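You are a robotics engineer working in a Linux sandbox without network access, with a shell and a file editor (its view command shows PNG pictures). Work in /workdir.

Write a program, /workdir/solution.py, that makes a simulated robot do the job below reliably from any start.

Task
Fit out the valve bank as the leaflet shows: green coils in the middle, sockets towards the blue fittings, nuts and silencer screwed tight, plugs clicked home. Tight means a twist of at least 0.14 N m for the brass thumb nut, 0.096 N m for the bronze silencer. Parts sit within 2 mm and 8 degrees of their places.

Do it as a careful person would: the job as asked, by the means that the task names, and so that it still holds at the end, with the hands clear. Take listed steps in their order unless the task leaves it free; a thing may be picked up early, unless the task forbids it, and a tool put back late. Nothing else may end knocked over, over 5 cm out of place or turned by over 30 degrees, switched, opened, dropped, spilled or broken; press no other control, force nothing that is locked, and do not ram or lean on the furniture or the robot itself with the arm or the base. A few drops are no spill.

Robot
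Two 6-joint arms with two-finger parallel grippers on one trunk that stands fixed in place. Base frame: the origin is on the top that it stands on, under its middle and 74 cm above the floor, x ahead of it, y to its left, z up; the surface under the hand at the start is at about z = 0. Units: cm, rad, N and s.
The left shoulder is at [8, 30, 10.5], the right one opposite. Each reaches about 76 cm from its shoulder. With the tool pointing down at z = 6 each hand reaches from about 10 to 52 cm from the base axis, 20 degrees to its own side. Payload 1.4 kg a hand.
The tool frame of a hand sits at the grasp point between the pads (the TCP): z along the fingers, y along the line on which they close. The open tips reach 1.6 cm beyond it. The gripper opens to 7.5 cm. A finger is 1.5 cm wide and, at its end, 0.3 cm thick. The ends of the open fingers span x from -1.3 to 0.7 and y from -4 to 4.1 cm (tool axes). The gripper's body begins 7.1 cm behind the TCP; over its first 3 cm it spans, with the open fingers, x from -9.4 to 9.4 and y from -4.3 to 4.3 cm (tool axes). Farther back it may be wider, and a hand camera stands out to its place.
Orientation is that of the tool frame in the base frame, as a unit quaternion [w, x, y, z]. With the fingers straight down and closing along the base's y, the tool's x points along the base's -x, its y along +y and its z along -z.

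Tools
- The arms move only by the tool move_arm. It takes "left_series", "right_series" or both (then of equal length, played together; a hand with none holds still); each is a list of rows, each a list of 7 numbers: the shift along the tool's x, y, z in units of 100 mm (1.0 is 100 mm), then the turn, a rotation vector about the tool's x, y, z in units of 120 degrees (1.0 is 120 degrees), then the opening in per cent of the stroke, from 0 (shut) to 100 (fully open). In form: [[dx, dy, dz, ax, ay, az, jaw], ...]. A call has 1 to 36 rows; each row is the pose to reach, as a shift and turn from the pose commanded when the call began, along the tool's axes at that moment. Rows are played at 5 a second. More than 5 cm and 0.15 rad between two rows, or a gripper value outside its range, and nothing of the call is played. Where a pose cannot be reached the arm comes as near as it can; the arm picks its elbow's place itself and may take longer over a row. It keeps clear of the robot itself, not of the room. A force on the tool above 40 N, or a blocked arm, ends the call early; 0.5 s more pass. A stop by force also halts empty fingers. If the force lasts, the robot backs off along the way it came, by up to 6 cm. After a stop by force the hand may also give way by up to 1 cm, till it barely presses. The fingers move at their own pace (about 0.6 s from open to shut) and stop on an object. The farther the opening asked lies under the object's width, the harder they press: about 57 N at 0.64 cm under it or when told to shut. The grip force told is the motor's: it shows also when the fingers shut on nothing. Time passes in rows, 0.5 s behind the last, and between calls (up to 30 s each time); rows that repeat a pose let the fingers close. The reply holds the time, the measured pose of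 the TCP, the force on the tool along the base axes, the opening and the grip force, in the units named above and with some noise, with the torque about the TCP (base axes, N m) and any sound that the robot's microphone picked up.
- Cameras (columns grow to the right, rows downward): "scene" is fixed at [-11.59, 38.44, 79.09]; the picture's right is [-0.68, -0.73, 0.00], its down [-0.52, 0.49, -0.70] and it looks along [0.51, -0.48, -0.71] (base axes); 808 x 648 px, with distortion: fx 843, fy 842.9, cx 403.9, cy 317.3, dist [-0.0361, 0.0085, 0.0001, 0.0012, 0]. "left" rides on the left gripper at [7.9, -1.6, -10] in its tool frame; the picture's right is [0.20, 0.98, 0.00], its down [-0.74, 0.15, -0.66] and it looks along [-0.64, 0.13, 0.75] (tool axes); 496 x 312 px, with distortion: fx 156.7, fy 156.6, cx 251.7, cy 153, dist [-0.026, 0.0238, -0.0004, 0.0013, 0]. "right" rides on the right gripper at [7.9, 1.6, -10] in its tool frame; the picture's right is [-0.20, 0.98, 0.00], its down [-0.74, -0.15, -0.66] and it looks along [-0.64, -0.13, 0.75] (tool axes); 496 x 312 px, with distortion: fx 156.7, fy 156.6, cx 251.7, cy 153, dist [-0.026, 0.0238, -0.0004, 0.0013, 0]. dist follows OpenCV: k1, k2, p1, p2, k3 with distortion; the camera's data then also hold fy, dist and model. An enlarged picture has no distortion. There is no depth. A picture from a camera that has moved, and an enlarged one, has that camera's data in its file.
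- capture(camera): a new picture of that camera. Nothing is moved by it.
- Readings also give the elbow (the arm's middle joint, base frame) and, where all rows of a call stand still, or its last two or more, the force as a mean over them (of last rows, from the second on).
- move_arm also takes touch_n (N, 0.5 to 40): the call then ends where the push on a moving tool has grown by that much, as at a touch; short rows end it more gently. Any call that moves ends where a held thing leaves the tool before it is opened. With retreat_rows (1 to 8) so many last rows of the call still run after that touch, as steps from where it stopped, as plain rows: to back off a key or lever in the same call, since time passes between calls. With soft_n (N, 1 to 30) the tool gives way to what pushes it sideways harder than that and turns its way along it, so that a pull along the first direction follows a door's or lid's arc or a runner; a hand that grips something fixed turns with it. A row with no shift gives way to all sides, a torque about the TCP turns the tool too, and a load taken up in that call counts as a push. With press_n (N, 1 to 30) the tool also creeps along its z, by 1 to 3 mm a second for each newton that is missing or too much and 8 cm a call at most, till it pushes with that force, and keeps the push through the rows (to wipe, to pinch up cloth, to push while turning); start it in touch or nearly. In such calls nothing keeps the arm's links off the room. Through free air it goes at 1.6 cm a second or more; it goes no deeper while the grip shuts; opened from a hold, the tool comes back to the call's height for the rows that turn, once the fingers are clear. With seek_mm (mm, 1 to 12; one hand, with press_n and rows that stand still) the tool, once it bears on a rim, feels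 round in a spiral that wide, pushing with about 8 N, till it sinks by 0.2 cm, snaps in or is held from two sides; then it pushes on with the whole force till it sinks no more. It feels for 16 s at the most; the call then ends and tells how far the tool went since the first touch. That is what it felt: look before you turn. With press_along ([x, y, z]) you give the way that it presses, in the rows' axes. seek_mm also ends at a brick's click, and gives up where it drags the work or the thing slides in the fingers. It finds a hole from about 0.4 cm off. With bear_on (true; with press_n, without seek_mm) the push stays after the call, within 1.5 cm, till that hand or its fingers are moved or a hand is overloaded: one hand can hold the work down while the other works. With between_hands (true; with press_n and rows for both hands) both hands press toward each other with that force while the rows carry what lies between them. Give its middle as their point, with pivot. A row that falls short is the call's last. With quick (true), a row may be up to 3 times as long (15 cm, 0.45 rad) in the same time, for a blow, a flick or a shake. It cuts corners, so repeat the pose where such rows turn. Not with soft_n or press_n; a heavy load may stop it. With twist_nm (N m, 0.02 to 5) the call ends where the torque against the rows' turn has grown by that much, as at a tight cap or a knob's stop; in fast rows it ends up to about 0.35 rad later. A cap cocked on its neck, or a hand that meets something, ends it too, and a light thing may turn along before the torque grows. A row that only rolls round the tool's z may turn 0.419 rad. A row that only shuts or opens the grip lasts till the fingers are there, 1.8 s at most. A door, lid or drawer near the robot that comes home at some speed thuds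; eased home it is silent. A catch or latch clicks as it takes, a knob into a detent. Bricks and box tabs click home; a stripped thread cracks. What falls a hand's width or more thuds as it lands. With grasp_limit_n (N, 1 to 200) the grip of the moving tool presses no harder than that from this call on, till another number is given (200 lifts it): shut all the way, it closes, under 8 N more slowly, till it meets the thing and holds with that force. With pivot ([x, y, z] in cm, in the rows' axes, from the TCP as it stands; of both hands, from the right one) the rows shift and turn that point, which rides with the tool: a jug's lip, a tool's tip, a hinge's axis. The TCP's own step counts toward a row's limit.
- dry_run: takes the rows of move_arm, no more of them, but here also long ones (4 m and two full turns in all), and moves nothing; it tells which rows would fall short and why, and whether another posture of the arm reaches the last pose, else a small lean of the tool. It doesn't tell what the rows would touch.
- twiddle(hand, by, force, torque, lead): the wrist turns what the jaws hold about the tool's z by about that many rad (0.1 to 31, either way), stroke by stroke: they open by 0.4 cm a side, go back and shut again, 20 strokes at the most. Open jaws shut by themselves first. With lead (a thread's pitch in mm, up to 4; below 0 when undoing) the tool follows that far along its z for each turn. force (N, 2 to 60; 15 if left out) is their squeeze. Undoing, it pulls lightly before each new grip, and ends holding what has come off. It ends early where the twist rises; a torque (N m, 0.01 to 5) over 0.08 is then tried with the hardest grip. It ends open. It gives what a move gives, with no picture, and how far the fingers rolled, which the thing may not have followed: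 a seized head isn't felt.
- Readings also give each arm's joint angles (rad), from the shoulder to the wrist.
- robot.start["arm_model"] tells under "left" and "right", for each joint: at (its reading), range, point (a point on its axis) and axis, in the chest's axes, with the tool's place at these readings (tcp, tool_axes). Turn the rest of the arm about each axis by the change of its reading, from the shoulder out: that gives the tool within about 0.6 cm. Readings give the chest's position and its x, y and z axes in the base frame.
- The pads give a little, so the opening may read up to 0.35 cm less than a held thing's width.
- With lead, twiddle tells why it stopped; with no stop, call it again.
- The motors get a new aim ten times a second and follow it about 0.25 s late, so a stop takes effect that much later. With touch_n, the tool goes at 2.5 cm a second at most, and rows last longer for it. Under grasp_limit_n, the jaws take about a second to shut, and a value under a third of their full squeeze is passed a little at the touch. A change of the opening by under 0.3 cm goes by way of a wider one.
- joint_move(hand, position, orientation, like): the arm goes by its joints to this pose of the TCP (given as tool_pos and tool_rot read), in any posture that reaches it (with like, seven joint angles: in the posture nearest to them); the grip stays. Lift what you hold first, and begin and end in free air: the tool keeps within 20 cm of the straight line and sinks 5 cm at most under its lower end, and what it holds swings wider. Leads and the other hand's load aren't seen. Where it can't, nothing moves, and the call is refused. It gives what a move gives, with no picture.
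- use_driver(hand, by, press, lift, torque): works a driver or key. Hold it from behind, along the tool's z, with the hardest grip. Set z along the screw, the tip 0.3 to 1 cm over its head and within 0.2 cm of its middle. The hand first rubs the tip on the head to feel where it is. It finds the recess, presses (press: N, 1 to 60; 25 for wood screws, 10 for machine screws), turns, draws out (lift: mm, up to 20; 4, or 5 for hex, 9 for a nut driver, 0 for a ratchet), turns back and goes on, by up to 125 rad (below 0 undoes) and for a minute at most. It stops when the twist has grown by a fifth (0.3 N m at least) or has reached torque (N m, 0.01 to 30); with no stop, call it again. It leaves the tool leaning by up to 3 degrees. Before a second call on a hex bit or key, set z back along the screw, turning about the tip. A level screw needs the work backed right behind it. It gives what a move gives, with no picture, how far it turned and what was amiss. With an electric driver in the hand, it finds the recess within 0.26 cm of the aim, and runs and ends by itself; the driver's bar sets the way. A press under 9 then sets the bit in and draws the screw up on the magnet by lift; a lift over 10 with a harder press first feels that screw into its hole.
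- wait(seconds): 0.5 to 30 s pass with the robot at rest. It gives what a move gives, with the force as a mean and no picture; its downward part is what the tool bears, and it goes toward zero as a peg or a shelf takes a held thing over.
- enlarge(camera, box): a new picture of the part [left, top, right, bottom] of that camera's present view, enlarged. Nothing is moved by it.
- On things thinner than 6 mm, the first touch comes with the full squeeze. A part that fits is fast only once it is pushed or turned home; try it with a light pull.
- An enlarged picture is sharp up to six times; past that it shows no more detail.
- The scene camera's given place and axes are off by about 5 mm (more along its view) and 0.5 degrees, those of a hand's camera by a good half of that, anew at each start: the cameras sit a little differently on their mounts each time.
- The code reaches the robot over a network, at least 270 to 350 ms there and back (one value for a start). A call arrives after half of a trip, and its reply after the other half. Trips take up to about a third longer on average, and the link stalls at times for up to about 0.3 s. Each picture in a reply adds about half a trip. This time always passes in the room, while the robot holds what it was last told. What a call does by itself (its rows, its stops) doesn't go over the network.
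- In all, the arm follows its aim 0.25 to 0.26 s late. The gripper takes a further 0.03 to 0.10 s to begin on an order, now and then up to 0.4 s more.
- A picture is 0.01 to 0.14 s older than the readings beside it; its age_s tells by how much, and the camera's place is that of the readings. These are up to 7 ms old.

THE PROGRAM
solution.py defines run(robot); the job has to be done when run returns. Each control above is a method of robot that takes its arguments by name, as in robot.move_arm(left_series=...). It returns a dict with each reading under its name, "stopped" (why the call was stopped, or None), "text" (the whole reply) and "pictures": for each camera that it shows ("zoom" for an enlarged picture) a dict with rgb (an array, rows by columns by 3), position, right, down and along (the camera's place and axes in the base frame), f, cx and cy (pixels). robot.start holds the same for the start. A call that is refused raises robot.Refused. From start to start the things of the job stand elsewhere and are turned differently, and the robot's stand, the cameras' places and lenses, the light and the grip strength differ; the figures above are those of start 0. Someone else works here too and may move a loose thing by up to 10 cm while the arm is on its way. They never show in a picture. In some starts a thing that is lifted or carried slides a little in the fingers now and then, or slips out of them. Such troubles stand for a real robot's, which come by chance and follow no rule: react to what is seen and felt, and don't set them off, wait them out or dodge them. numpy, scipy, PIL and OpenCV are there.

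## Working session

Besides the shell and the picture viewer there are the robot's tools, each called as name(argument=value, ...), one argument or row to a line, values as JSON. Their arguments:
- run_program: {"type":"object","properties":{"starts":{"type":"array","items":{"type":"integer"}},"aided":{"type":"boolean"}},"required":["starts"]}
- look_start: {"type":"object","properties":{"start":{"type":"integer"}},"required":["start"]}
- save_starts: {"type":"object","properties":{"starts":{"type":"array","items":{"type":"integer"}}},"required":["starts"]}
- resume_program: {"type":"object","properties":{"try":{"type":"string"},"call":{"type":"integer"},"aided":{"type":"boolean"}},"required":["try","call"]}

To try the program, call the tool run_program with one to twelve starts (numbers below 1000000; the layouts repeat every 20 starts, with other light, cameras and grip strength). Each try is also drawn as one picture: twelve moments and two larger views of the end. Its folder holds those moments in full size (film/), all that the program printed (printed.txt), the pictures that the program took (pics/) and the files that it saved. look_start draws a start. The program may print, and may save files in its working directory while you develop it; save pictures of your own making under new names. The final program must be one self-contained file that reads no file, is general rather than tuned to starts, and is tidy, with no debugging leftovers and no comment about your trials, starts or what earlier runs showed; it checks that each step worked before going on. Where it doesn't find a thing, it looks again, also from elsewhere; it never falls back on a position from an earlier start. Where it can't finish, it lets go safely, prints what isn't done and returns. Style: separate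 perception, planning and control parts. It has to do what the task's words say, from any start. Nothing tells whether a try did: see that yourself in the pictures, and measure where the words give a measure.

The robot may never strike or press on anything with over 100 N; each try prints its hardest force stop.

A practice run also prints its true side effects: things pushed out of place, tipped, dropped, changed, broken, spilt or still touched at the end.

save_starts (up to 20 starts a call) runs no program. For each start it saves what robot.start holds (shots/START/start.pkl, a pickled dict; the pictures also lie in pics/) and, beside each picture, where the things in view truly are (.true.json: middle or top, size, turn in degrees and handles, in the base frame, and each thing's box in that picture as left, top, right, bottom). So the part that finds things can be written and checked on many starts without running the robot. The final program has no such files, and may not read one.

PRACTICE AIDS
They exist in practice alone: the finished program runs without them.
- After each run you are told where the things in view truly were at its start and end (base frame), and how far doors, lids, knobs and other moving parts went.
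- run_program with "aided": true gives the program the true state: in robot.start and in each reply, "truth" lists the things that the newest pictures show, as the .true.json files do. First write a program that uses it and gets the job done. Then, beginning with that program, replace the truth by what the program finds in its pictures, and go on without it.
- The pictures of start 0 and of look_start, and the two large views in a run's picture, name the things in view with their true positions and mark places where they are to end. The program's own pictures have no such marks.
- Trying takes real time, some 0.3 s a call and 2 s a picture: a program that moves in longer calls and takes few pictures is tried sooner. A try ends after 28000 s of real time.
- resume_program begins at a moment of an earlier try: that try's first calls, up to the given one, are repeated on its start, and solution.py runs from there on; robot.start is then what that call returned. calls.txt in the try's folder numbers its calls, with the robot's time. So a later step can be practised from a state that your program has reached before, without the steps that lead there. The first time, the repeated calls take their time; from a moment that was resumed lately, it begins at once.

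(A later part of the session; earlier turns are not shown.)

```bash
cd /workdir/dev; cat p6_plan.py
```

```text
# ======================================================================================================================
# Planning
# ======================================================================================================================

FINGERTIP = 1.587
JAW_PLAY = 1.1      # how much wider than a part the jaws open round it
HOVER = 3.0         # how far above a grasp or a setting-down the hand stops to look
DOWN = np.diag([-1.0, 1.0, -1.0, 1.0])


class Step:
    """A step of the leaflet: a kind of part, its seat, and how far it goes down from the seat's mouth.

    `catch` is the height over the seat at which a thread or a latch takes the part. A screwed part also has the
    twist to give it (N m), and the height over its seat at which the fingertips turn it.
    """

    def __init__(self, name, kind, seat, depth, catch=0.0, torque=0.0, tips=0.0):
        self.name, self.kind, self.seat, self.depth = name, kind, seat, depth
        self.catch, self.torque, self.tips = catch, torque, tips


STEPS = ([Step(f"coil {number}", kind, stem, STEM_HEIGHT) for number, (kind, stem)
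          in enumerate(zip((BLACK_COIL, GREEN_COIL, GREEN_COIL, BLACK_COIL), STEMS), 1)]
         + [Step(f"nut {number}", NUT, stem @ shift(z=COIL_HEIGHT), STEM_HEIGHT - COIL_HEIGHT, 0.73, 0.24, 0.42)
            for number, stem in enumerate(STEMS, 1)]
         + [Step(f"plug {number}", PLUG, stem @ SOCKET, 0.8, 0.2) for number, stem in enumerate(STEMS, 1)]
         + [Step("silencer", SILENCER, PORT @ shift(z=-0.8), 0.8, 0.55, 0.17, 2.45)])


def stamp(heights, shape, frame):
    """Raises a height map to the top of each solid of a shape."""
    for corners, _, _ in shape.solids:
        corners = apply(frame, corners)
        cells = cv2.convexHull(np.round(((corners[:, :2] - MAP_CORNER) / CELL - 0.5)[:, ::-1] * 8).astype(np.int32))
        top = cv2.fillConvexPoly(np.zeros_like(heights), cells, float(corners[:, 2].max()), shift=3)
        np.maximum(heights, top, out=heights)
    return heights


BOARD_HEIGHTS = stamp(np.zeros(MAP_SIZE, np.float32), BOARD_SHAPE, shift())


@functools.lru_cache(maxsize=None)
def hand_points(width):
    """Points over the gripper, in the tool frame, with all that its fingers sweep as they open round this width."""
    points = []
    for side in (-1, 1):
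        sections = np.array(finger_sections(width, side))
        sections[:, 2:, 1] += side * JAW_PLAY / 2
        for level, count in ((0, 3), (0.25, 3), (0.55, 4), (1, 4), (1.3, 4), (1.65, 4), (2, 4)):
            lower = min(int(level), 1)
            section = sections[lower] + (level - lower) * (sections[lower + 1] - sections[lower])
            points += [*np.linspace(section[2], section[3], count), *section[:2]]
    points += [(x, y, -7.1) for x in np.linspace(-9.4, 0.6, 5) for y in np.linspace(-4.3, 4.3, 4)]
    points += [(-9.4, y, -10) for y in (-3, 0, 3)]
    return np.array(points)


class Terrain:
    """The heights of all that a hand must keep clear of, grown by three margins, and those of the cloth."""

    MARGINS = ((0.2, 0.03, 25.0), (0.6, 0.08, 0.5), (1.6, 0.16, 0.12))     # sideways, upward per cm from the tips, cost

    def __init__(self, scene, without=None):
        self.heights = BOARD_HEIGHTS.copy()
        behind, along, _ = np.moveaxis(apply(inverse(scene.leaflet), MAP), -1, 0)
        sheet = (behind > -0.2) & ((np.abs(along) < 21.6) | (not scene.leaflet_found))
        self.heights[sheet] = np.minimum((behind[sheet] + 0.4) / np.tan(27 * DEG), 27)
        for place, radius, height in scene.posts:
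            self.heights[np.linalg.norm(MAP[..., :2] - place[:2], axis=-1) < radius] = height
        for part in scene.loose + scene.fitted:
            if part is not without:
                stamp(self.heights, part.kind.shape, part.frame)
        self.levels = [cv2.dilate(self.heights, disc(margin)) for margin, _, _ in self.MARGINS]
        self.cloth = scene.heap()

    @staticmethod
    def cells(points):
        cells = np.clip(((points[..., :2] - MAP_CORNER) / CELL).astype(np.int32), 0, MAP_SIZE - 1)
        return cells[..., 0] * MAP_SIZE[1] + cells[..., 1]

    def crowding(self, linkage, tools, joints, points):
        """The cost of how near the hand comes to things, for each of these tool poses."""
        points = linkage.hand(tools, joints, points)
        lever = np.linalg.norm(points[:1] - carry(tools[:1], FINGERTIP * Z[None]), axis=2)
        cells, cost = self.cells(points), 0
        for level, (_, slope, weight) in zip(self.levels, self.MARGINS):
            sunk = (level.take(cells) + 0.1 + slope * lever - points[..., 2]).max(axis=1)
            cost = cost + weight * np.clip(sunk, 0, 1.5)
        return cost + 0.4 * np.maximum((self.cloth.take(cells) + 0.5 - points[..., 2]).max(axis=1), 0)

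    def spots(self, radius, count=20):
        """Places, well spread, where a flat and free patch of this radius lies."""
        flat = cv2.dilate(self.heights, disc(radius)) - cv2.erode(self.heights, disc(radius)) < 0.05
        free = flat & (np.abs(self.heights - ground(MAP)) < 0.05) & (cv2.dilate(self.cloth, disc(radius + 2)) < 0)
        free &= (MAP[..., 0] > -17) & (MAP[..., 0] < 15) & (np.abs(MAP[..., 1]) < 27)
        places = (MAP + self.heights[..., None] * Z)[::2, ::2][free[::2, ::2]]
        distances, spots = 1e3 - np.linalg.norm(places - (-12, 0, 0), axis=1), []
        for _ in range(min(count, len(places))):
            spots.append(places[distances.argmax()])
            distances = np.minimum(distances, np.linalg.norm((places - spots[-1]) * (1, 1, 4), axis=1))
        return spots


def cramping(arm, joints, points):
    """The cost of how near the joints come to their stops and the hand to the robot's own body."""
    room, clearance = arm.calibration.room(joints), arm.linkage.clearance(joints, points)
    cost = 2 * np.maximum(0.15 - room, 0) + 30 * np.maximum(0.04 - room, 0)
    return cost + 0.3 * np.maximum(2.5 - clearance, 0) + 4 * np.maximum(0.9 - clearance, 0)


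class Grasp:
    """A pose of the tool in a part's frame, the part's width there, and what such a grasp costs."""

    def __init__(self, frame, width, cost=0.0):
        self.frame, self.width, self.cost = frame, width, cost


@functools.lru_cache(maxsize=None)
def grasps_of(kind, makeshift=False):
    """The grasps of a kind of part. Makeshift ones also use its spare holds, and the jaws open less widely."""
    grasps = []
    for closing, width, point, stands in kind.holds + kind.spares * makeshift:
        signs = (1, -1) if kind.folds == 1 or closing is Z else (1,)
        for sign, angle, (rank, (depth, offset)) in itertools.product(signs, range(0, 360, 15), enumerate(stands)):
            frame = pose(swing(Y, sign * closing) @ turn(Y * angle * DEG), point) @ shift(offset, 0, depth - FINGERTIP)
            if kind.shape.distance(apply(frame, hand_points(width + 0.3))).min() > 0.05:
                off_centre = norm(np.subtract(point, kind.holds[0][2]))
                grasps.append(Grasp(frame, width - 0.5 * makeshift, 0.12 * rank + 0.15 * makeshift * off_centre))
    return grasps


def backed_off(tool, distance):
    """A tool pose drawn back from a grasp, as nearly upward as the faces of the pads allow."""
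    return shift(*distance * unit(Z - tool[2, 1] * tool[:3, 1])) @ tool


class Options:
    """Ways to hold a part at given placements. Each placement has a number, shared by those that look alike.

    The tool leans by `steepest` at the most, and its jaws close along a line within `slant` of the most level one.
    """

    def __init__(self, grasps, rotations, places, numbers, steepest, slant=0.06):
        frames = np.array([grasp.frame for grasp in grasps])
        axes = np.einsum("pi,gij->pgj", rotations[:, 2, :3], frames[:, :3, :3])
        level = np.abs(axes[..., 1])
        turned, self.grasp = np.nonzero((level <= level.min() + slant) & (-axes[..., 2] > np.cos(steepest)))
        self.number = (numbers[turned] + (numbers.max() + 1) * np.arange(len(places))[:, None]).ravel()
        self.placement = np.concatenate([shift(*place) @ rotations[turned] for place in places])
        self.grasp = np.tile(self.grasp, len(places))
        self.tool = self.placement @ frames[self.grasp]
        self.width = np.array([grasp.width for grasp in grasps])[self.grasp]
        self.bias = np.array([grasp.cost for grasp in grasps])[self.grasp] + 0.5 * (1 + self.tool[:, 2, 2])

    def costs(self, arm, terrain, rise, sweep=(0.0,)):
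        """What each way costs for an arm that comes down to it from `rise` above and may roll to these angles."""
        calibration, linkage = arm.calibration, arm.linkage
        costs = np.full(len(self.tool), np.inf)
        for width in np.unique(self.width):
            rows = np.flatnonzero(self.width == width)
            for rows in np.array_split(rows, 1 + len(rows) // 4000):
                above = calibration.rough_joints(shift(z=rise) @ self.tool[rows])
                reached, points = calibration.room(above) > 0, hand_points(width)
                rows, cramp, crowding = rows[reached], cramping(arm, above[reached], points), 0
                for roll in sweep:
                    tools = self.tool[rows] @ spin(Z * roll)
                    joints = calibration.rough_joints(tools)
                    cramp = np.maximum(cramp, cramping(arm, joints, points))
                    cramp[calibration.room(joints) <= 0] = np.inf
                    crowding = np.maximum(crowding, terrain.crowding(linkage, tools, joints, points))
                costs[rows] = self.bias[rows] + cramp + crowding
        for tool in arm.failures:
            costs[np.abs(self.tool - tool)[:, :3].reshape(-1, 12).max(axis=1) < 0.6] += 3
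        return costs


def least(count, groups, values):
    result = np.full(count, np.inf)
    np.minimum.at(result, groups, values)
    return result


class Route:
    """The cheapest ways to bring one part to its seat: at once, or by setting it down and taking it anew."""

    # The costs of setting a kind down on those of its rests from which it may roll or fall over.
    RISKS = {(NUT, 1): 1.5, (SILENCER, 0): 0.8, (SILENCER, 2): 2.0, (PLUG, 0): 0.1, (PLUG, 2): 2.0}
    MAKESHIFT = 6.0     # the cost of going on from a makeshift grasp

    def __init__(self, arms, scene, part, step):
        self.arms, self.part, self.kind, self.step = arms, part, part.kind, step
        self.terrain, self.grasps = Terrain(scene, part), grasps_of(part.kind)
        self.rests, self.spots, self.values = None, None, None
        seats = self.seats(self.grasps)
        self.onward = {arm: least(len(self.grasps), seats.grasp, self.seat_costs(seats, arm)) for arm in arms}

    def seats(self, grasps):
        return Options(grasps, self.step.seat @ self.kind.copies, [0 * Z], np.zeros(self.kind.folds, int),
                       6 * DEG if self.step.torque else 35 * DEG)

    def seat_costs(self, seats, arm):
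        sweep = (0, -50 * DEG, 50 * DEG) if self.step.torque else (0,)
        facing = 0.1 * (1 + seats.tool[:, 0, 0])
        return seats.costs(arm, self.terrain, self.step.depth + 0.6, sweep) + 3 * (1 + seats.tool[:, 2, 2]) + facing

    def stops(self, grasps):
        options = Options(grasps, self.rests[0], self.spots, self.rests[1], 50 * DEG)
        options.bias += self.rests[2][options.number % (self.rests[1].max() + 1)] / 2
        return options

    def allow_stops(self):
        """Works out what it costs to go on from each pose in which the part could be set down."""
        kind, rotations, numbers, risks = self.kind, [], [], []
        upright = self.part.frame[2, 2]
        for index, up in enumerate(kind.rests[:1 if upright > 0.9 else -1 if upright > -0.7 else None]):
            for rotation in kind.turned_up(up, 15 * DEG):
                frame = pose(rotation, -rotation @ kind.shape.middle)
                frame = shift(z=-apply(frame, kind.shape.corners)[:, 2].min()) @ frame
                rotations += list(frame @ kind.copies)
                numbers += [len(risks)] * kind.folds
                risks.append(self.RISKS.get((kind, index), 0.0))
        self.rests = np.array(rotations), np.array(numbers), np.array(risks)
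        self.spots = self.terrain.spots(kind.shape.radius + 0.3)
        stops = self.stops(self.grasps)
        costs = {arm: stops.costs(arm, self.terrain, HOVER) for arm in self.arms}
        for _ in range(3):
            self.values = np.min([least(len(risks) * len(self.spots), stops.number,
                                        1 + costs[arm] + self.onward[arm][stops.grasp]) for arm in self.arms], axis=0)
            for arm in self.arms:
                detour = least(len(self.grasps), stops.grasp, costs[arm] + self.values[stops.number])
                self.onward[arm] = np.minimum(self.onward[arm], detour)

    def takings(self, grasps, frame, slant, preferred):
        """The ways to take the part from this pose, and what each costs each arm."""
        options = Options(grasps, frame @ self.kind.copies, [0 * Z], np.zeros(self.kind.folds, int), 50 * DEG, slant)
        costs = np.array([options.costs(arm, self.terrain, HOVER) for arm in self.arms])
        if preferred:
            arm, tool, worth = preferred
            alike = np.sum(options.tool[:, :3, :3] * tool[:3, :3], axis=(1, 2)) > 2.96
            near = np.linalg.norm(options.tool[:, :3, 3] - tool[:3, 3], axis=1) < 1.0
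            costs[self.arms.index(arm)] -= worth * alike * (0.5 + 0.5 * near)
        return options, costs

    def pick(self, frame, preferred=None):
        """The cost, the arm and the grasp with which to take the part from this pose.

        `preferred` is an arm, its tool pose, and what it is worth to keep to them.
        """
        options, costs = self.takings(self.grasps, frame, 0.06, preferred)
        while True:
            totals = costs + [self.onward[arm][options.grasp] for arm in self.arms]
            if self.values is not None or totals.min(initial=np.inf) < 1.6:
                break
            self.allow_stops()
        if totals.min(initial=np.inf) > 1.6:
            others, costs = self.takings(grasps_of(self.kind, True), frame, 0.5, preferred)
            costs += self.MAKESHIFT + np.min([*self.onward.values()]) + 2 * np.abs(others.tool[:, 2, 1])
            if costs.min(initial=np.inf) < totals.min(initial=np.inf):
                options, totals = others, costs
        if not np.isfinite(totals).any():
            return np.inf, None, None
        side, best = np.unravel_index(totals.argmin(), totals.shape)
        return totals.min(), self.arms[side], Grasp(inverse(frame) @ options.tool[best], options.width[best])

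    def place(self, arm):
        """The pose to which the arm should bring the part that it holds, and whether that is its seat."""
        frame, kind = arm.held.frame, self.kind
        across = spin(Z * (heading(frame[1, :3]) - np.pi / 2)) if kind.folds > 4 else shift()
        grasps = [Grasp(inverse(frame @ across), round(arm.width, 1))]
        seats = self.seats(grasps)
        costs = self.seat_costs(seats, arm)
        if self.values is None and costs.min(initial=np.inf) > 1.6:
            self.allow_stops()
        if self.values is not None:
            stops = self.stops(grasps)
            distances = np.linalg.norm(stops.tool[:, :3, 3] - arm.tool[:3, 3], axis=1)
            totals = stops.costs(arm, self.terrain, HOVER) + self.values[stops.number].clip(max=50) + 0.004 * distances
            if totals.min(initial=np.inf) < costs.min(initial=np.inf):
                return stops.placement[totals.argmin()] @ inverse(across), False
        return (seats.placement[costs.argmin()] @ inverse(across), True) if np.isfinite(costs).any() else (None, False)


def plan_shove(arms, scene, part):
    """The cost, the arm, the first tool pose and the shift with which shut fingers push a part into the open."""
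    around, everything, points = Terrain(scene, part), Terrain(scene), hand_points(-JAW_PLAY)
    body, best = apply(part.frame, part.kind.shape.points), (np.inf, None, None, None)
    for angle in np.arange(0, 360, 30) * DEG:
        way = turn(Z * angle) @ X
        swept = body + np.linspace(0, 3.5, 12)[:, None, None] * way
        blocked, hemmed = ((heights.take(around.cells(swept)) - swept[..., 2]).clip(min=0).mean(axis=1)
                           for heights in (around.heights, around.levels[-1]))
        behind = np.r_[part.middle[:2], body[:, 2].min() + 0.55 + FINGERTIP] + way * ((body - part.middle) @ way).min()
        for gap_behind, arm in itertools.product((1.1, 2.5), arms):
            tools = np.array([shift(*behind - gap_behind * way + aside * np.cross(Z, way)) @ spin(Z * yaw * DEG) @ DOWN
                              for aside in (0, -0.2, 0.2, -0.5, 0.5) for yaw in range(0, 360, 30)])
            costs = 0
            for distance in np.linspace(0, gap_behind + 3, 6):
                moved, terrain = shift(*distance * way) @ tools, around if distance else everything
                joints = arm.calibration.rough_joints(moved)
                costs = np.maximum(costs, terrain.crowding(arm.linkage, moved, joints, points)
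                                   + 3 * cramping(arm, joints, points))
            cost = costs.min() + 20 * (blocked.max() - blocked[0]) + 3 * hemmed[-1]
            best = min(best, (cost, arm, tools[costs.argmin()], (gap_behind + 3) * way), key=lambda one: one[0])
    return best


def within_reach(arm, tool):
    """The joints for a tool pose, pitched outward or drawn inward as little as the arm's reach demands."""
    out = unit((tool[:3, 3] - apply(arm.calibration.stand, arm.linkage.foot)) * (1, 1, 0))
    changes = sorted(itertools.product(np.arange(0, 50, 2), np.arange(0, 20, 2)), key=lambda one: one[0] + 4 * one[1])
    joints = arm.calibration.rough_joints(np.array([
        nudge(tool, np.r_[-inward * out, np.cross(out, Z) * pitch * DEG]) for pitch, inward in changes]))
    room = arm.calibration.room(joints)
    return np.clip(joints[np.minimum(room, 0.03).argmax()], arm.linkage.low + 0.02, arm.linkage.high - 0.02)


def spaced(linkage, waypoints, step):
    """Joint angles along a path, eased at its ends, of which none is more than `step` rows from the one before."""
    legs = [np.linspace(a, b, 12, endpoint=False) for a, b in zip(waypoints, waypoints[1:])]
    fine = np.vstack([*legs, waypoints[-1]])
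    tools = linkage.tool(fine)
    turns = np.arccos(np.clip((np.sum(tools[1:, :3, :3] * tools[:-1, :3, :3], axis=(1, 2)) - 1) / 2, -1, 1))
    shifts = np.linalg.norm(np.diff(tools[:, :3, 3], axis=0), axis=1)
    run = np.r_[0, np.cumsum(np.maximum(turns / 0.14, shifts / 4.0) + 1e-9)]
    rows = np.arange(int(np.ceil(run[-1] / step)) + 2)
    paces = np.minimum(np.minimum(rows + 1, len(rows) - rows) / 3, 1)
    return np.array([np.interp(np.cumsum(paces) / paces.sum() * run[-1], run, angles) for angles in fine.T]).T


def way_up(arm, tool, height, drift):
    """Waypoints from a tool pose up to this height, drifting by up to `drift` towards the middle of the board."""
    forward, rise = np.clip(6 - tool[0, 3], -drift, drift), max(height - tool[2, 3], 0)
    return [within_reach(arm, shift(forward * share ** 2, 0, rise * share) @ tool)
            for share in (0.25, 0.5, 1) if rise or drift]


def plan_path(arm, terrain, goal):
    """Waypoints from where the arm is to these joints: up, across at a height that clears everything, and down."""
    calibration, linkage, start = arm.calibration, arm.linkage, arm.joints
    ends = calibration.tool(start), calibration.tool(goal)
    points = hand_points(round(max(arm.width, arm.opening) - JAW_PLAY / 2, 1))
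    if arm.held:
        points = np.vstack([points, apply(arm.held.frame, arm.held.kind.shape.corners[::2])])
    best = np.inf, None
    for height, drift in itertools.product((0, 7, 10, 12.5, 15, 19, 23), (0, 7, 14)):
        up, down = (way_up(arm, end, height, drift) for end in ends)
        waypoints = [start, *up, *down[::-1], goal]
        joints = spaced(linkage, waypoints, 0.35)
        tools = calibration.rough_tools(joints)
        crowding = terrain.crowding(linkage, tools, joints, points)
        away = np.min([np.linalg.norm(carry(tools, points[::20]) - apply(end, points[::20]), axis=2).max(axis=1)
                       for end in ends], axis=0)
        lowered = terrain.crowding(linkage, shift(z=-1.2) @ tools, joints, points) * (away > 3)
        clearance = linkage.clearance(joints, points)
        cramp = 10 * max(0.6 - clearance.min(), 0) + 0.5 * np.max(np.maximum(2.5 - clearance, 0) * (away > 3))
        cost = 4 * crowding.max() + min(lowered.max(), 10) + cramp + 0.004 * len(joints)
        best = min(best, (cost, waypoints), key=lambda one: one[0])
    return best[1]


def stroke_range(arm, terrain, tool, width):
    """The widest range of angles through which a hand can turn about its own z at this pose."""
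    angles = np.arange(-150, 151, 5) * DEG
    tools = tool @ axis_spins(2, angles)
    joints = arm.calibration.rough_joints(tools)
    crowding = terrain.crowding(arm.linkage, tools, joints, hand_points(width))
    free = (cramping(arm, joints, hand_points(width)) < 0.21) & (crowding < crowding.min() + 0.5)
    runs = [list(run) for inside, run in itertools.groupby(range(len(angles)), free.__getitem__) if inside]
    widest = max(runs, key=len, default=[len(angles) // 2])
    return angles[widest[0]], angles[widest[-1]]


def tool_for(target, held, near):
    """The tool pose close to `near` that brings the held part to the target, or to a pose that looks the same."""
    now = near @ held.frame
    if held.kind.folds > 4:
        target = pose(swing(now[:3, 2], target[:3, 2]) @ now[:3, :3], target[:3, 3])
    else:
        target = max(target @ held.kind.copies, key=lambda copy: np.sum(copy[:3, :3] * now[:3, :3]))
    return target @ inverse(held.frame)


def free_tool(arm, terrain, radius):
    """An upright tool pose near the present one, with the fingertips on a free patch of this radius."""
    tools = np.array([shift(*spot + FINGERTIP * Z) @ spin(Z * yaw) @ DOWN for spot in terrain.spots(radius, 40)
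                      for yaw in np.arange(-90, 91, 30) * DEG])
    above, points = shift(z=1.5) @ tools, hand_points(round(arm.width, 1))
    joints = arm.calibration.rough_joints(above)
    costs = terrain.crowding(arm.linkage, above, joints, points)
    costs += 0.02 * np.linalg.norm(tools[:, :3, 3] - arm.tool[:3, 3], axis=1) + 10 * cramping(arm, joints, points)
    return tools[costs.argmin()]
```

```bash
cd /workdir/dev; cat p7_control.py p5_scene.py
```

```text
# ======================================================================================================================
# Control
# ======================================================================================================================

FULL_OPENING = 7.5
SHAKE = np.outer([1, -0.7, 0.45, -0.25, 0], [0.015, 0.015, -0.015, 0.025, 0.025, 0.025])


class Setback(Exception):
    """A move did not go as planned; the job goes on from what is seen next."""


class Arm:
    """One arm: its readings, the pose that it was last told, and the part that it holds."""

    def __init__(self, robot, side, base, scene):
        self.robot, self.side = robot, side
        self.linkage = Linkage(robot.start, side)
        self.calibration = Calibration(self.linkage, base)
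        self.take(robot.start)
        self.aim, self.opening, self.parked = self.read, FULL_OPENING, False
        self.held, self.gripped = None, 0.0     # the part between the jaws, and the width at which they last shut
        self.snapped = False                    # whether a latch has been heard
        self.failures = []                      # tool poses at which taking a part went wrong
        self.eye = Eye(robot, self, scene)

    def take(self, reply):
        w, x, y, z = reply[f"{self.side}_tool_rot"]
        self.read = pose(Rotation.from_quat([x, y, z, w]).as_matrix(), reply[f"{self.side}_tool_pos"])
        self.width, self.posture = reply[f"{self.side}_gripper_width"], reply[f"{self.side}_joint angles"]
        if any(sound in str(reply.get("heard")) for sound in ("snap", "click")):
            self.snapped = True
        return reply

    @property
    def joints(self):
        return self.linkage.solve(self.read)

    @property
    def tool(self):
        return self.calibration.tool(self.joints)

    def anchor(self):
        """Tells the arm to be where it is, so that the pose from which its rows count is known."""
        self.aim = self.read
        x, y, z, w = map(float, Rotation.from_matrix(self.read[:3, :3]).as_quat())
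        with contextlib.suppress(self.robot.Refused):
            self.take(self.robot.joint_move(hand=self.side, position=self.read[:3, 3].tolist(),
                                            orientation=[w, x, y, z], like=list(self.posture)))

    def play(self, aims, **options):
        """Sends the tool through these poses, given as the readings have them."""
        jaw = float(np.clip(100 * self.opening / FULL_OPENING, 0, 100))
        rows = [[*map(float, step[:3, 3] / 10), *map(float, turn_vector(step[:3, :3]) / (120 * DEG)), jaw]
                for step in inverse(self.aim) @ np.asarray(aims)]
        reply = self.take(self.robot.move_arm(**{f"{self.side}_series": rows}, **options))
        self.aim, self.parked = aims[-1], False
        if reply["stopped"] or "press_n" in options or norm(gap(aims[-1], self.read)[:3]) > 2:
            self.anchor()
        return reply

    def follow(self, waypoints, pace=1.0, shake=0.0):
        """Moves along a path of joint angles. A fading shake at its end frees the joints from their friction."""
        joints = spaced(self.linkage, [self.linkage.solve(self.aim), *waypoints], pace)
        aims = self.linkage.tool(np.vstack([joints, joints[-1] + shake * SHAKE]) if shake else joints)
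        for chunk in np.array_split(aims, 1 + (len(aims) - 1) // 36):
            reply = self.play(chunk)
            if reply["stopped"] or norm(gap(chunk[-1], self.read)[:3]) > 2:
                raise Setback(f"the {self.side} arm did not get there: {reply['stopped'] or 'it fell short'}")

    def go(self, tool, pace=0.5, shake=0.0):
        self.follow([self.calibration.joints(tool)], pace, shake)

    def rise(self, height):
        tool = self.tool
        self.follow([within_reach(self, shift(z=share * height) @ tool) for share in (0.3, 0.6, 1)], 0.3)

    def trim(self, tool, tolerance, shake=0.0):
        """Moves on, against the joints' friction, till the tool is near this pose."""
        for _ in range(3):
            miss = gap(tool, self.tool)
            if norm(miss[:3]) < tolerance and norm(miss[3:]) < 12 * tolerance * DEG:
                break
            start = self.joints if shake else self.linkage.solve(self.aim)
            self.follow([start + self.calibration.joints(tool) - self.joints], 0.5, shake)

    def open(self, opening):
        self.opening = opening
        self.play([self.aim])

    def shut(self, force=200):
        self.opening = 0
        self.play([self.aim], grasp_limit_n=force)
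        self.gripped = self.width

    def roll(self, axis, tool, end, rate, **options):
        """Turns a tool pose clockwise about the z of a frame, from where the hand is to this angle.

        Returns whether the turn was stopped on the way.
        """
        start = wrap(heading(tool[:3, 0]) - heading(self.calibration.tool(self.linkage.solve(self.aim))[:3, 0]))
        paces = np.r_[0.3, 0.7, np.ones(int(abs(end - start) / rate)), 0.7, 0.3]
        tools = axis @ axis_spins(2, -start - (end - start) * np.cumsum(paces) / paces.sum()) @ inverse(axis) @ tool
        joints = np.array([self.calibration.joints(one) for one in tools])
        return bool(self.play(self.linkage.tool(joints), quick=True, **options)["stopped"])

    def press(self, force, rows, **options):
        self.play([self.aim] * rows, press_n=force, **options)

    def holds_fast(self):
        """Whether a light pull leaves the held part where it is."""
        before = self.tool
        for pull in (0.9, 1.6):
            self.go(shift(z=pull) @ before, 0.1)
            risen = self.tool[2, 3] - before[2, 3]
            if not 0.12 < risen < 0.45:
                break
        self.go(before, 0.1)
        return risen < 0.35


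CELL, MAP_CORNER, MAP_SIZE = 0.2, np.array([-42.0, -66.0]), np.array([440, 660])
MAP = np.dstack([*(MAP_CORNER[:, None, None] + CELL * (np.indices(MAP_SIZE) + 0.5)), np.zeros(MAP_SIZE)])
FLOORS = np.array([BLOCK_TOP + COIL_HEIGHT, BLOCK_TOP + SOCKET_RIM, BLOCK_TOP, BOARD_TOP, 0])   # where parts can lie
MIDDLE = 1.3    # about how far the middle of a part is above its floor


def disc(radius):
    return cv2.getStructuringElement(cv2.MORPH_ELLIPSE, (2 * round(radius / CELL) + 1,) * 2)


class Scene:
    """What is known of the table: the loose and the fitted parts, the leaflet, and where the mat lies bare."""

    def __init__(self):
        self.loose, self.fitted = [], []
        self.leaflet, self.leaflet_found = shift(BOARD_EDGES[1] + 3), False
        self.bare = (np.abs(MAP[..., 1]) < 30) & (MAP[..., 0] < BOARD_EDGES[1] + 3)
        self.posts = []     # the robot's own trunk and feet: place, radius, height

    def heap(self):
        """The likely height of whatever lies on the mat and is too large to be a part."""
        large = cv2.morphologyEx(np.uint8(~self.bare), cv2.MORPH_OPEN, disc(2.0))
        behind_leaflet = (apply(inverse(self.leaflet), MAP)[..., 0] > 0) & (np.abs(MAP[..., 1]) <= 33)
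        large[behind_leaflet | (MAP[..., 0] < -24)] = 0
        inward = cv2.distanceTransform(large, cv2.DIST_L2, 3) * CELL
        return np.where(large, np.minimum(1.5 + 1.6 * inward, 15), -5).astype(np.float32)

    def ground(self, points):
        """The height of the ground under these points, with the fitted coils on it."""
        heights = ground(points)
        for coil in (part for part in self.fitted if part.kind in (BLACK_COIL, GREEN_COIL)):
            x, y, _ = (points - coil.frame[:3, 3]).T
            heights = heights + (abs(y) < 1.48) * (x > -4.7) * (x < 1.67) * np.where(x > -1.7, COIL_HEIGHT, SOCKET_RIM)
        return heights

    def within_reach(self, place):
        on_post = any(norm((place - post)[:2]) < radius for post, radius, _ in self.posts)
        return -26 < place[0] < 30 and abs(place[1]) < 46 and not on_post


class Eye:
    """A hand's camera. It finds its own place from the board, and then the parts."""

    def __init__(self, robot, arm, scene):
        self.robot, self.arm, self.scene = robot, arm, scene
        told = robot.start["pictures"][arm.side]
        self.size = np.array(np.shape(told["rgb"])[1::-1])
        self.told_mount = inverse(arm.read) @ told_camera(told)
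        self.mount, self.mount_information = self.told_mount, spread(0.25, 0.4)
        self.white, self.wide, self.chances, self.located = np.array([182.0, 170.0, 140.0]), None, None, False

    @property
    def camera(self):
        return self.arm.tool @ self.mount

    def shoot(self, corner, size):
        box = [int(round(edge)) for edge in (*corner, *(corner + size))]
        picture, camera = read_picture(self.robot.enlarge(camera=self.arm.side, box=box))
        self.arm.read = camera @ inverse(self.told_mount)
        return picture

    def zoom(self, place, half):
        """An enlarged picture of what lies within `half` cm round a place in the site frame."""
        local = apply(inverse(self.camera), place)
        height = 2 * half * self.wide.focal * norm(local) / max(local[2], 2) ** 2
        size = self.size * np.clip(height / self.size[1], 1 / 6, 1)
        return self.shoot(np.clip(self.wide.project(local) - size / 2, 0, self.size - size), size)

    def hand_hiders(self, margin=0.15):
        into, held = inverse(self.mount), self.arm.held
        hiders = [(gripper_shape(round(self.arm.width, 1)), into, margin)]
        return hiders + ([(held.kind.shape, into @ held.frame, 0.3)] if held else [])

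    def hiders(self, without=None):
        arm, into = self.arm, inverse(self.camera)
        upper_arm = UPPER_ARM_SHAPE, into @ arm.calibration.upper_arm(arm.joints), 0.0
        parts = [part for part in self.scene.loose + self.scene.fitted if part is not without]
        return self.hand_hiders() + [upper_arm] + [(part.kind.shape, into @ part.frame, 0.05) for part in parts]

    def find_mount(self):
        """Corrects the camera's place on the tool from the fingers that it sees."""
        self.wide = self.shoot(np.zeros(2), self.size)
        pictures = [self.wide, self.zoom(apply(self.arm.tool, -0.5 * Z), 2 + self.arm.width / 5)]
        shape, known = gripper_shape(round(self.arm.width, 2)), inverse(self.mount)
        fit = fit_edges(shape, known, pictures[:1], known, self.mount_information, search=0.4)
        fit = fit_edges(shape, fit.frame, pictures, known, self.mount_information, search=0.15)
        if fit.support > 0.45:
            self.mount, self.mount_information = inverse(fit.frame), self.mount_information + 0.1 * fit.information

    def look(self, *zooms):
        """Takes a wide picture and enlarged ones (each a place and a half width), and finds the camera's place."""
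        self.wide = self.shoot(np.zeros(2), self.size)
        pictures = [self.zoom(*zoom) for zoom in zooms]
        self.located = self.locate([self.wide] + pictures)
        if self.located:
            seen = self.wide.paint(self.wide.canvas(255), BOARD_SHAPE, inverse(self.camera))
            board = self.wide.smooth[(seen == BOARD) & ~self.covered(self.hiders())]
            if len(board) > 6000:
                self.white = np.median(board, axis=0) * 165 / np.median(board, axis=0).mean()
        self.chances = materials(self.wide.smooth, self.white)
        return pictures

    def locate(self, pictures):
        arm, hiders, expected = self.arm, self.hiders(), inverse(self.camera)
        rotation, doubt = expected[:3, :3], arm.calibration.doubt(arm.joints)
        effect = -np.block([[rotation, rotation @ np.cross(np.eye(3), arm.tool[:3, 3])], [0 * rotation, rotation]])
        belief = np.linalg.inv(4 * effect @ doubt @ effect.T)

        def best_fit(starts):
            fits = [fit_edges(BOARD_SHAPE, start, [self.wide], expected, belief, hiders, search)
                    for start in starts for search in (0.3, 0.7)]
            return max(fits, key=lambda one: one.support, default=Fit(expected))

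        fit, lost = best_fit([expected]), np.trace(doubt[3:, 3:]) > (1.5 * DEG) ** 2
        if lost or fit.support < 0.55:
            leads = search_edges(BOARD_SHAPE, expected, self.wide, hiders, (14 if lost else 4) * DEG)
            fit = best_fit([fit.frame] + leads)
        if lost and fit.support < 0.72:
            fit = best_fit(fit.frame @ shift(y=stems * STEM_PITCH) for stems in range(-2, 3))
        if len(pictures) > 1:
            fit = fit_edges(BOARD_SHAPE, fit.frame, pictures, expected, belief, hiders, 0.1)
        if fit.support < (0.65 if lost else 0.55) or fit.count < (250 if lost else 60):
            return False
        arm.calibration.learn(arm.joints, inverse(self.mount @ fit.frame), 0.2 * effect.T @ fit.information @ effect)
        return True

    def covered(self, hiders, rim=2):
        """The pixels of the wide picture that show these shapes."""
        canvas = self.wide.canvas()
        for shape, frame, _ in hiders:
            self.wide.paint(canvas, shape, frame, 1)
        return cv2.dilate(canvas, np.ones((2 * rim + 1,) * 2)) > 0

    def map_mat(self):
        """Notes where the wide picture shows bare mat."""
        local = apply(inverse(self.camera), MAP)
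        pixels = np.float32(self.wide.project(local))
        self.scene.bare |= (cv2.remap(self.chances[MAT], pixels, None, cv2.INTER_LINEAR) > 0.6) & (local[..., 2] > 3)

    def leaflet_evidence(self, frames):
        """For each of these poses of the leaflet, how much of its lower outline has paper inside and mat outside."""
        along, up = np.linspace(-20.5, 20.5, 42), np.outer(np.linspace(0.5, 4, 8), turn(Y * 27 * DEG) @ Z)
        inside = np.vstack([np.outer(along, Y) + up[0], up + 20.4 * Y, up - 20.4 * Y])
        outside = np.vstack([np.outer(along, Y) - 0.6 * X, up + 21.6 * Y, up - 21.6 * Y])
        shares = []
        for points, image in ((inside, self.chances[PALE]), (outside, self.chances[MAT])):
            pixels = np.float32(self.wide.project(carry(inverse(self.camera) @ frames, points)))
            shares.append(cv2.remap(image, pixels, None, cv2.INTER_LINEAR))
        return np.sum(shares[0] * shares[1], axis=1)

    def closeup(self, kinds, place, picture=None, expected=None):
        """The part that lies at a place."""
        half = max(kind.shape.radius for kind in kinds) + 1
        picture = picture or self.zoom(place, half + 0.3)
        hiders = self.hiders(expected) + [(BOARD_SHAPE, inverse(self.camera), -0.15)]
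        bottom = apply(expected.frame, expected.kind.shape.corners)[:, 2].min() if expected else place[2] - MIDDLE
        floor = bottom if bottom > BLOCK_TOP + 1 else 0.0
        return Closeup(picture, self.camera, self.white, place, half, hiders, floor).recognise(kinds, expected)

    def seated_part(self, part):
        """What a new look shows of a part that should be on its seat."""
        half = part.kind.shape.radius + 1
        picture, _ = self.look((part.middle, half + 0.3), (part.frame[:3, 3], 6))
        closeup = SeatCloseup(picture, self.camera, self.white, part.middle, half, self.hiders(part))
        return closeup.recognise([part.kind], part)

    def held_part(self, picture=None):
        """The part between the jaws, with its pose in the tool frame."""
        held = self.arm.held
        half = held.kind.shape.radius + 1
        picture = picture or self.zoom(apply(self.arm.tool, held.middle), half)
        hiders = self.hand_hiders(-0.02)[:1]
        return HeldCloseup(picture, self.mount, self.white, held.middle, half, hiders).recognise([held.kind], held)

    def is_gone(self, part):
        """Whether the wide picture shows that a part is no longer where it was."""
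        local = apply(inverse(self.camera), part.middle)
        if local[2] < 4 or norm(local) > 38 or not self.wide.shows(self.wide.project(local), 8):
            return False
        body = self.wide.paint(self.wide.canvas(255), part.kind.shape, inverse(self.camera) @ part.frame)
        body = np.isin(body, part.kind.colours)
        shown = body & ~self.covered(self.hiders(part))
        if shown.sum() < 0.6 * body.sum() + 10 or hidden(local[None], [(BOARD_SHAPE, inverse(self.camera), 0.2)])[0]:
            return False
        return self.chances[part.kind.colours][:, shown].sum(axis=0).mean() < 0.3

    def strays(self, kinds):
        """For each patch in the colour of these kinds that no known thing explains, the places where it may lie."""
        camera, patches = self.camera, []
        known = self.covered(self.hiders() + [(LEAFLET_SHAPE, inverse(camera) @ self.scene.leaflet, 0),
                                              (STEMS_SHAPE, inverse(camera), 0)])
        colours = sorted({colour for kind in kinds for colour in kind.colours})
        mask = np.uint8((self.chances[colours].sum(axis=0) > 0.5) & ~known)
        for operation in (cv2.MORPH_OPEN, cv2.MORPH_CLOSE):
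            mask = cv2.morphologyEx(mask, operation, np.ones((3, 3)))
        _, _, stats, centres = cv2.connectedComponentsWithStats(mask)
        radius = min(kind.shape.radius for kind in kinds)
        for count, ray in zip(stats[1:, cv2.CC_STAT_AREA], self.wide.rays(centres[1:])):
            direction = camera[:3, :3] @ ray
            depths = (camera[2, 3] - FLOORS - MIDDLE) / max(-direction[2], 0.01)
            places = camera[:3, 3] + np.outer(depths, direction)
            below = FLOORS - self.scene.ground(places)
            first = np.argmax(below < 0.01)
            area = count * (depths[first] / self.wide.focal) ** 2 / norm(ray)
            near = depths[first] * norm(ray) < 45 and self.scene.within_reach(places[first])
            if near and 0.3 < area / radius ** 2 < 9:
                patches.append(places[(np.abs(below) < 0.01) | (FLOORS == FLOORS[first])])
        return sorted(patches, key=lambda places: norm(places[0] - camera[:3, 3]))
```

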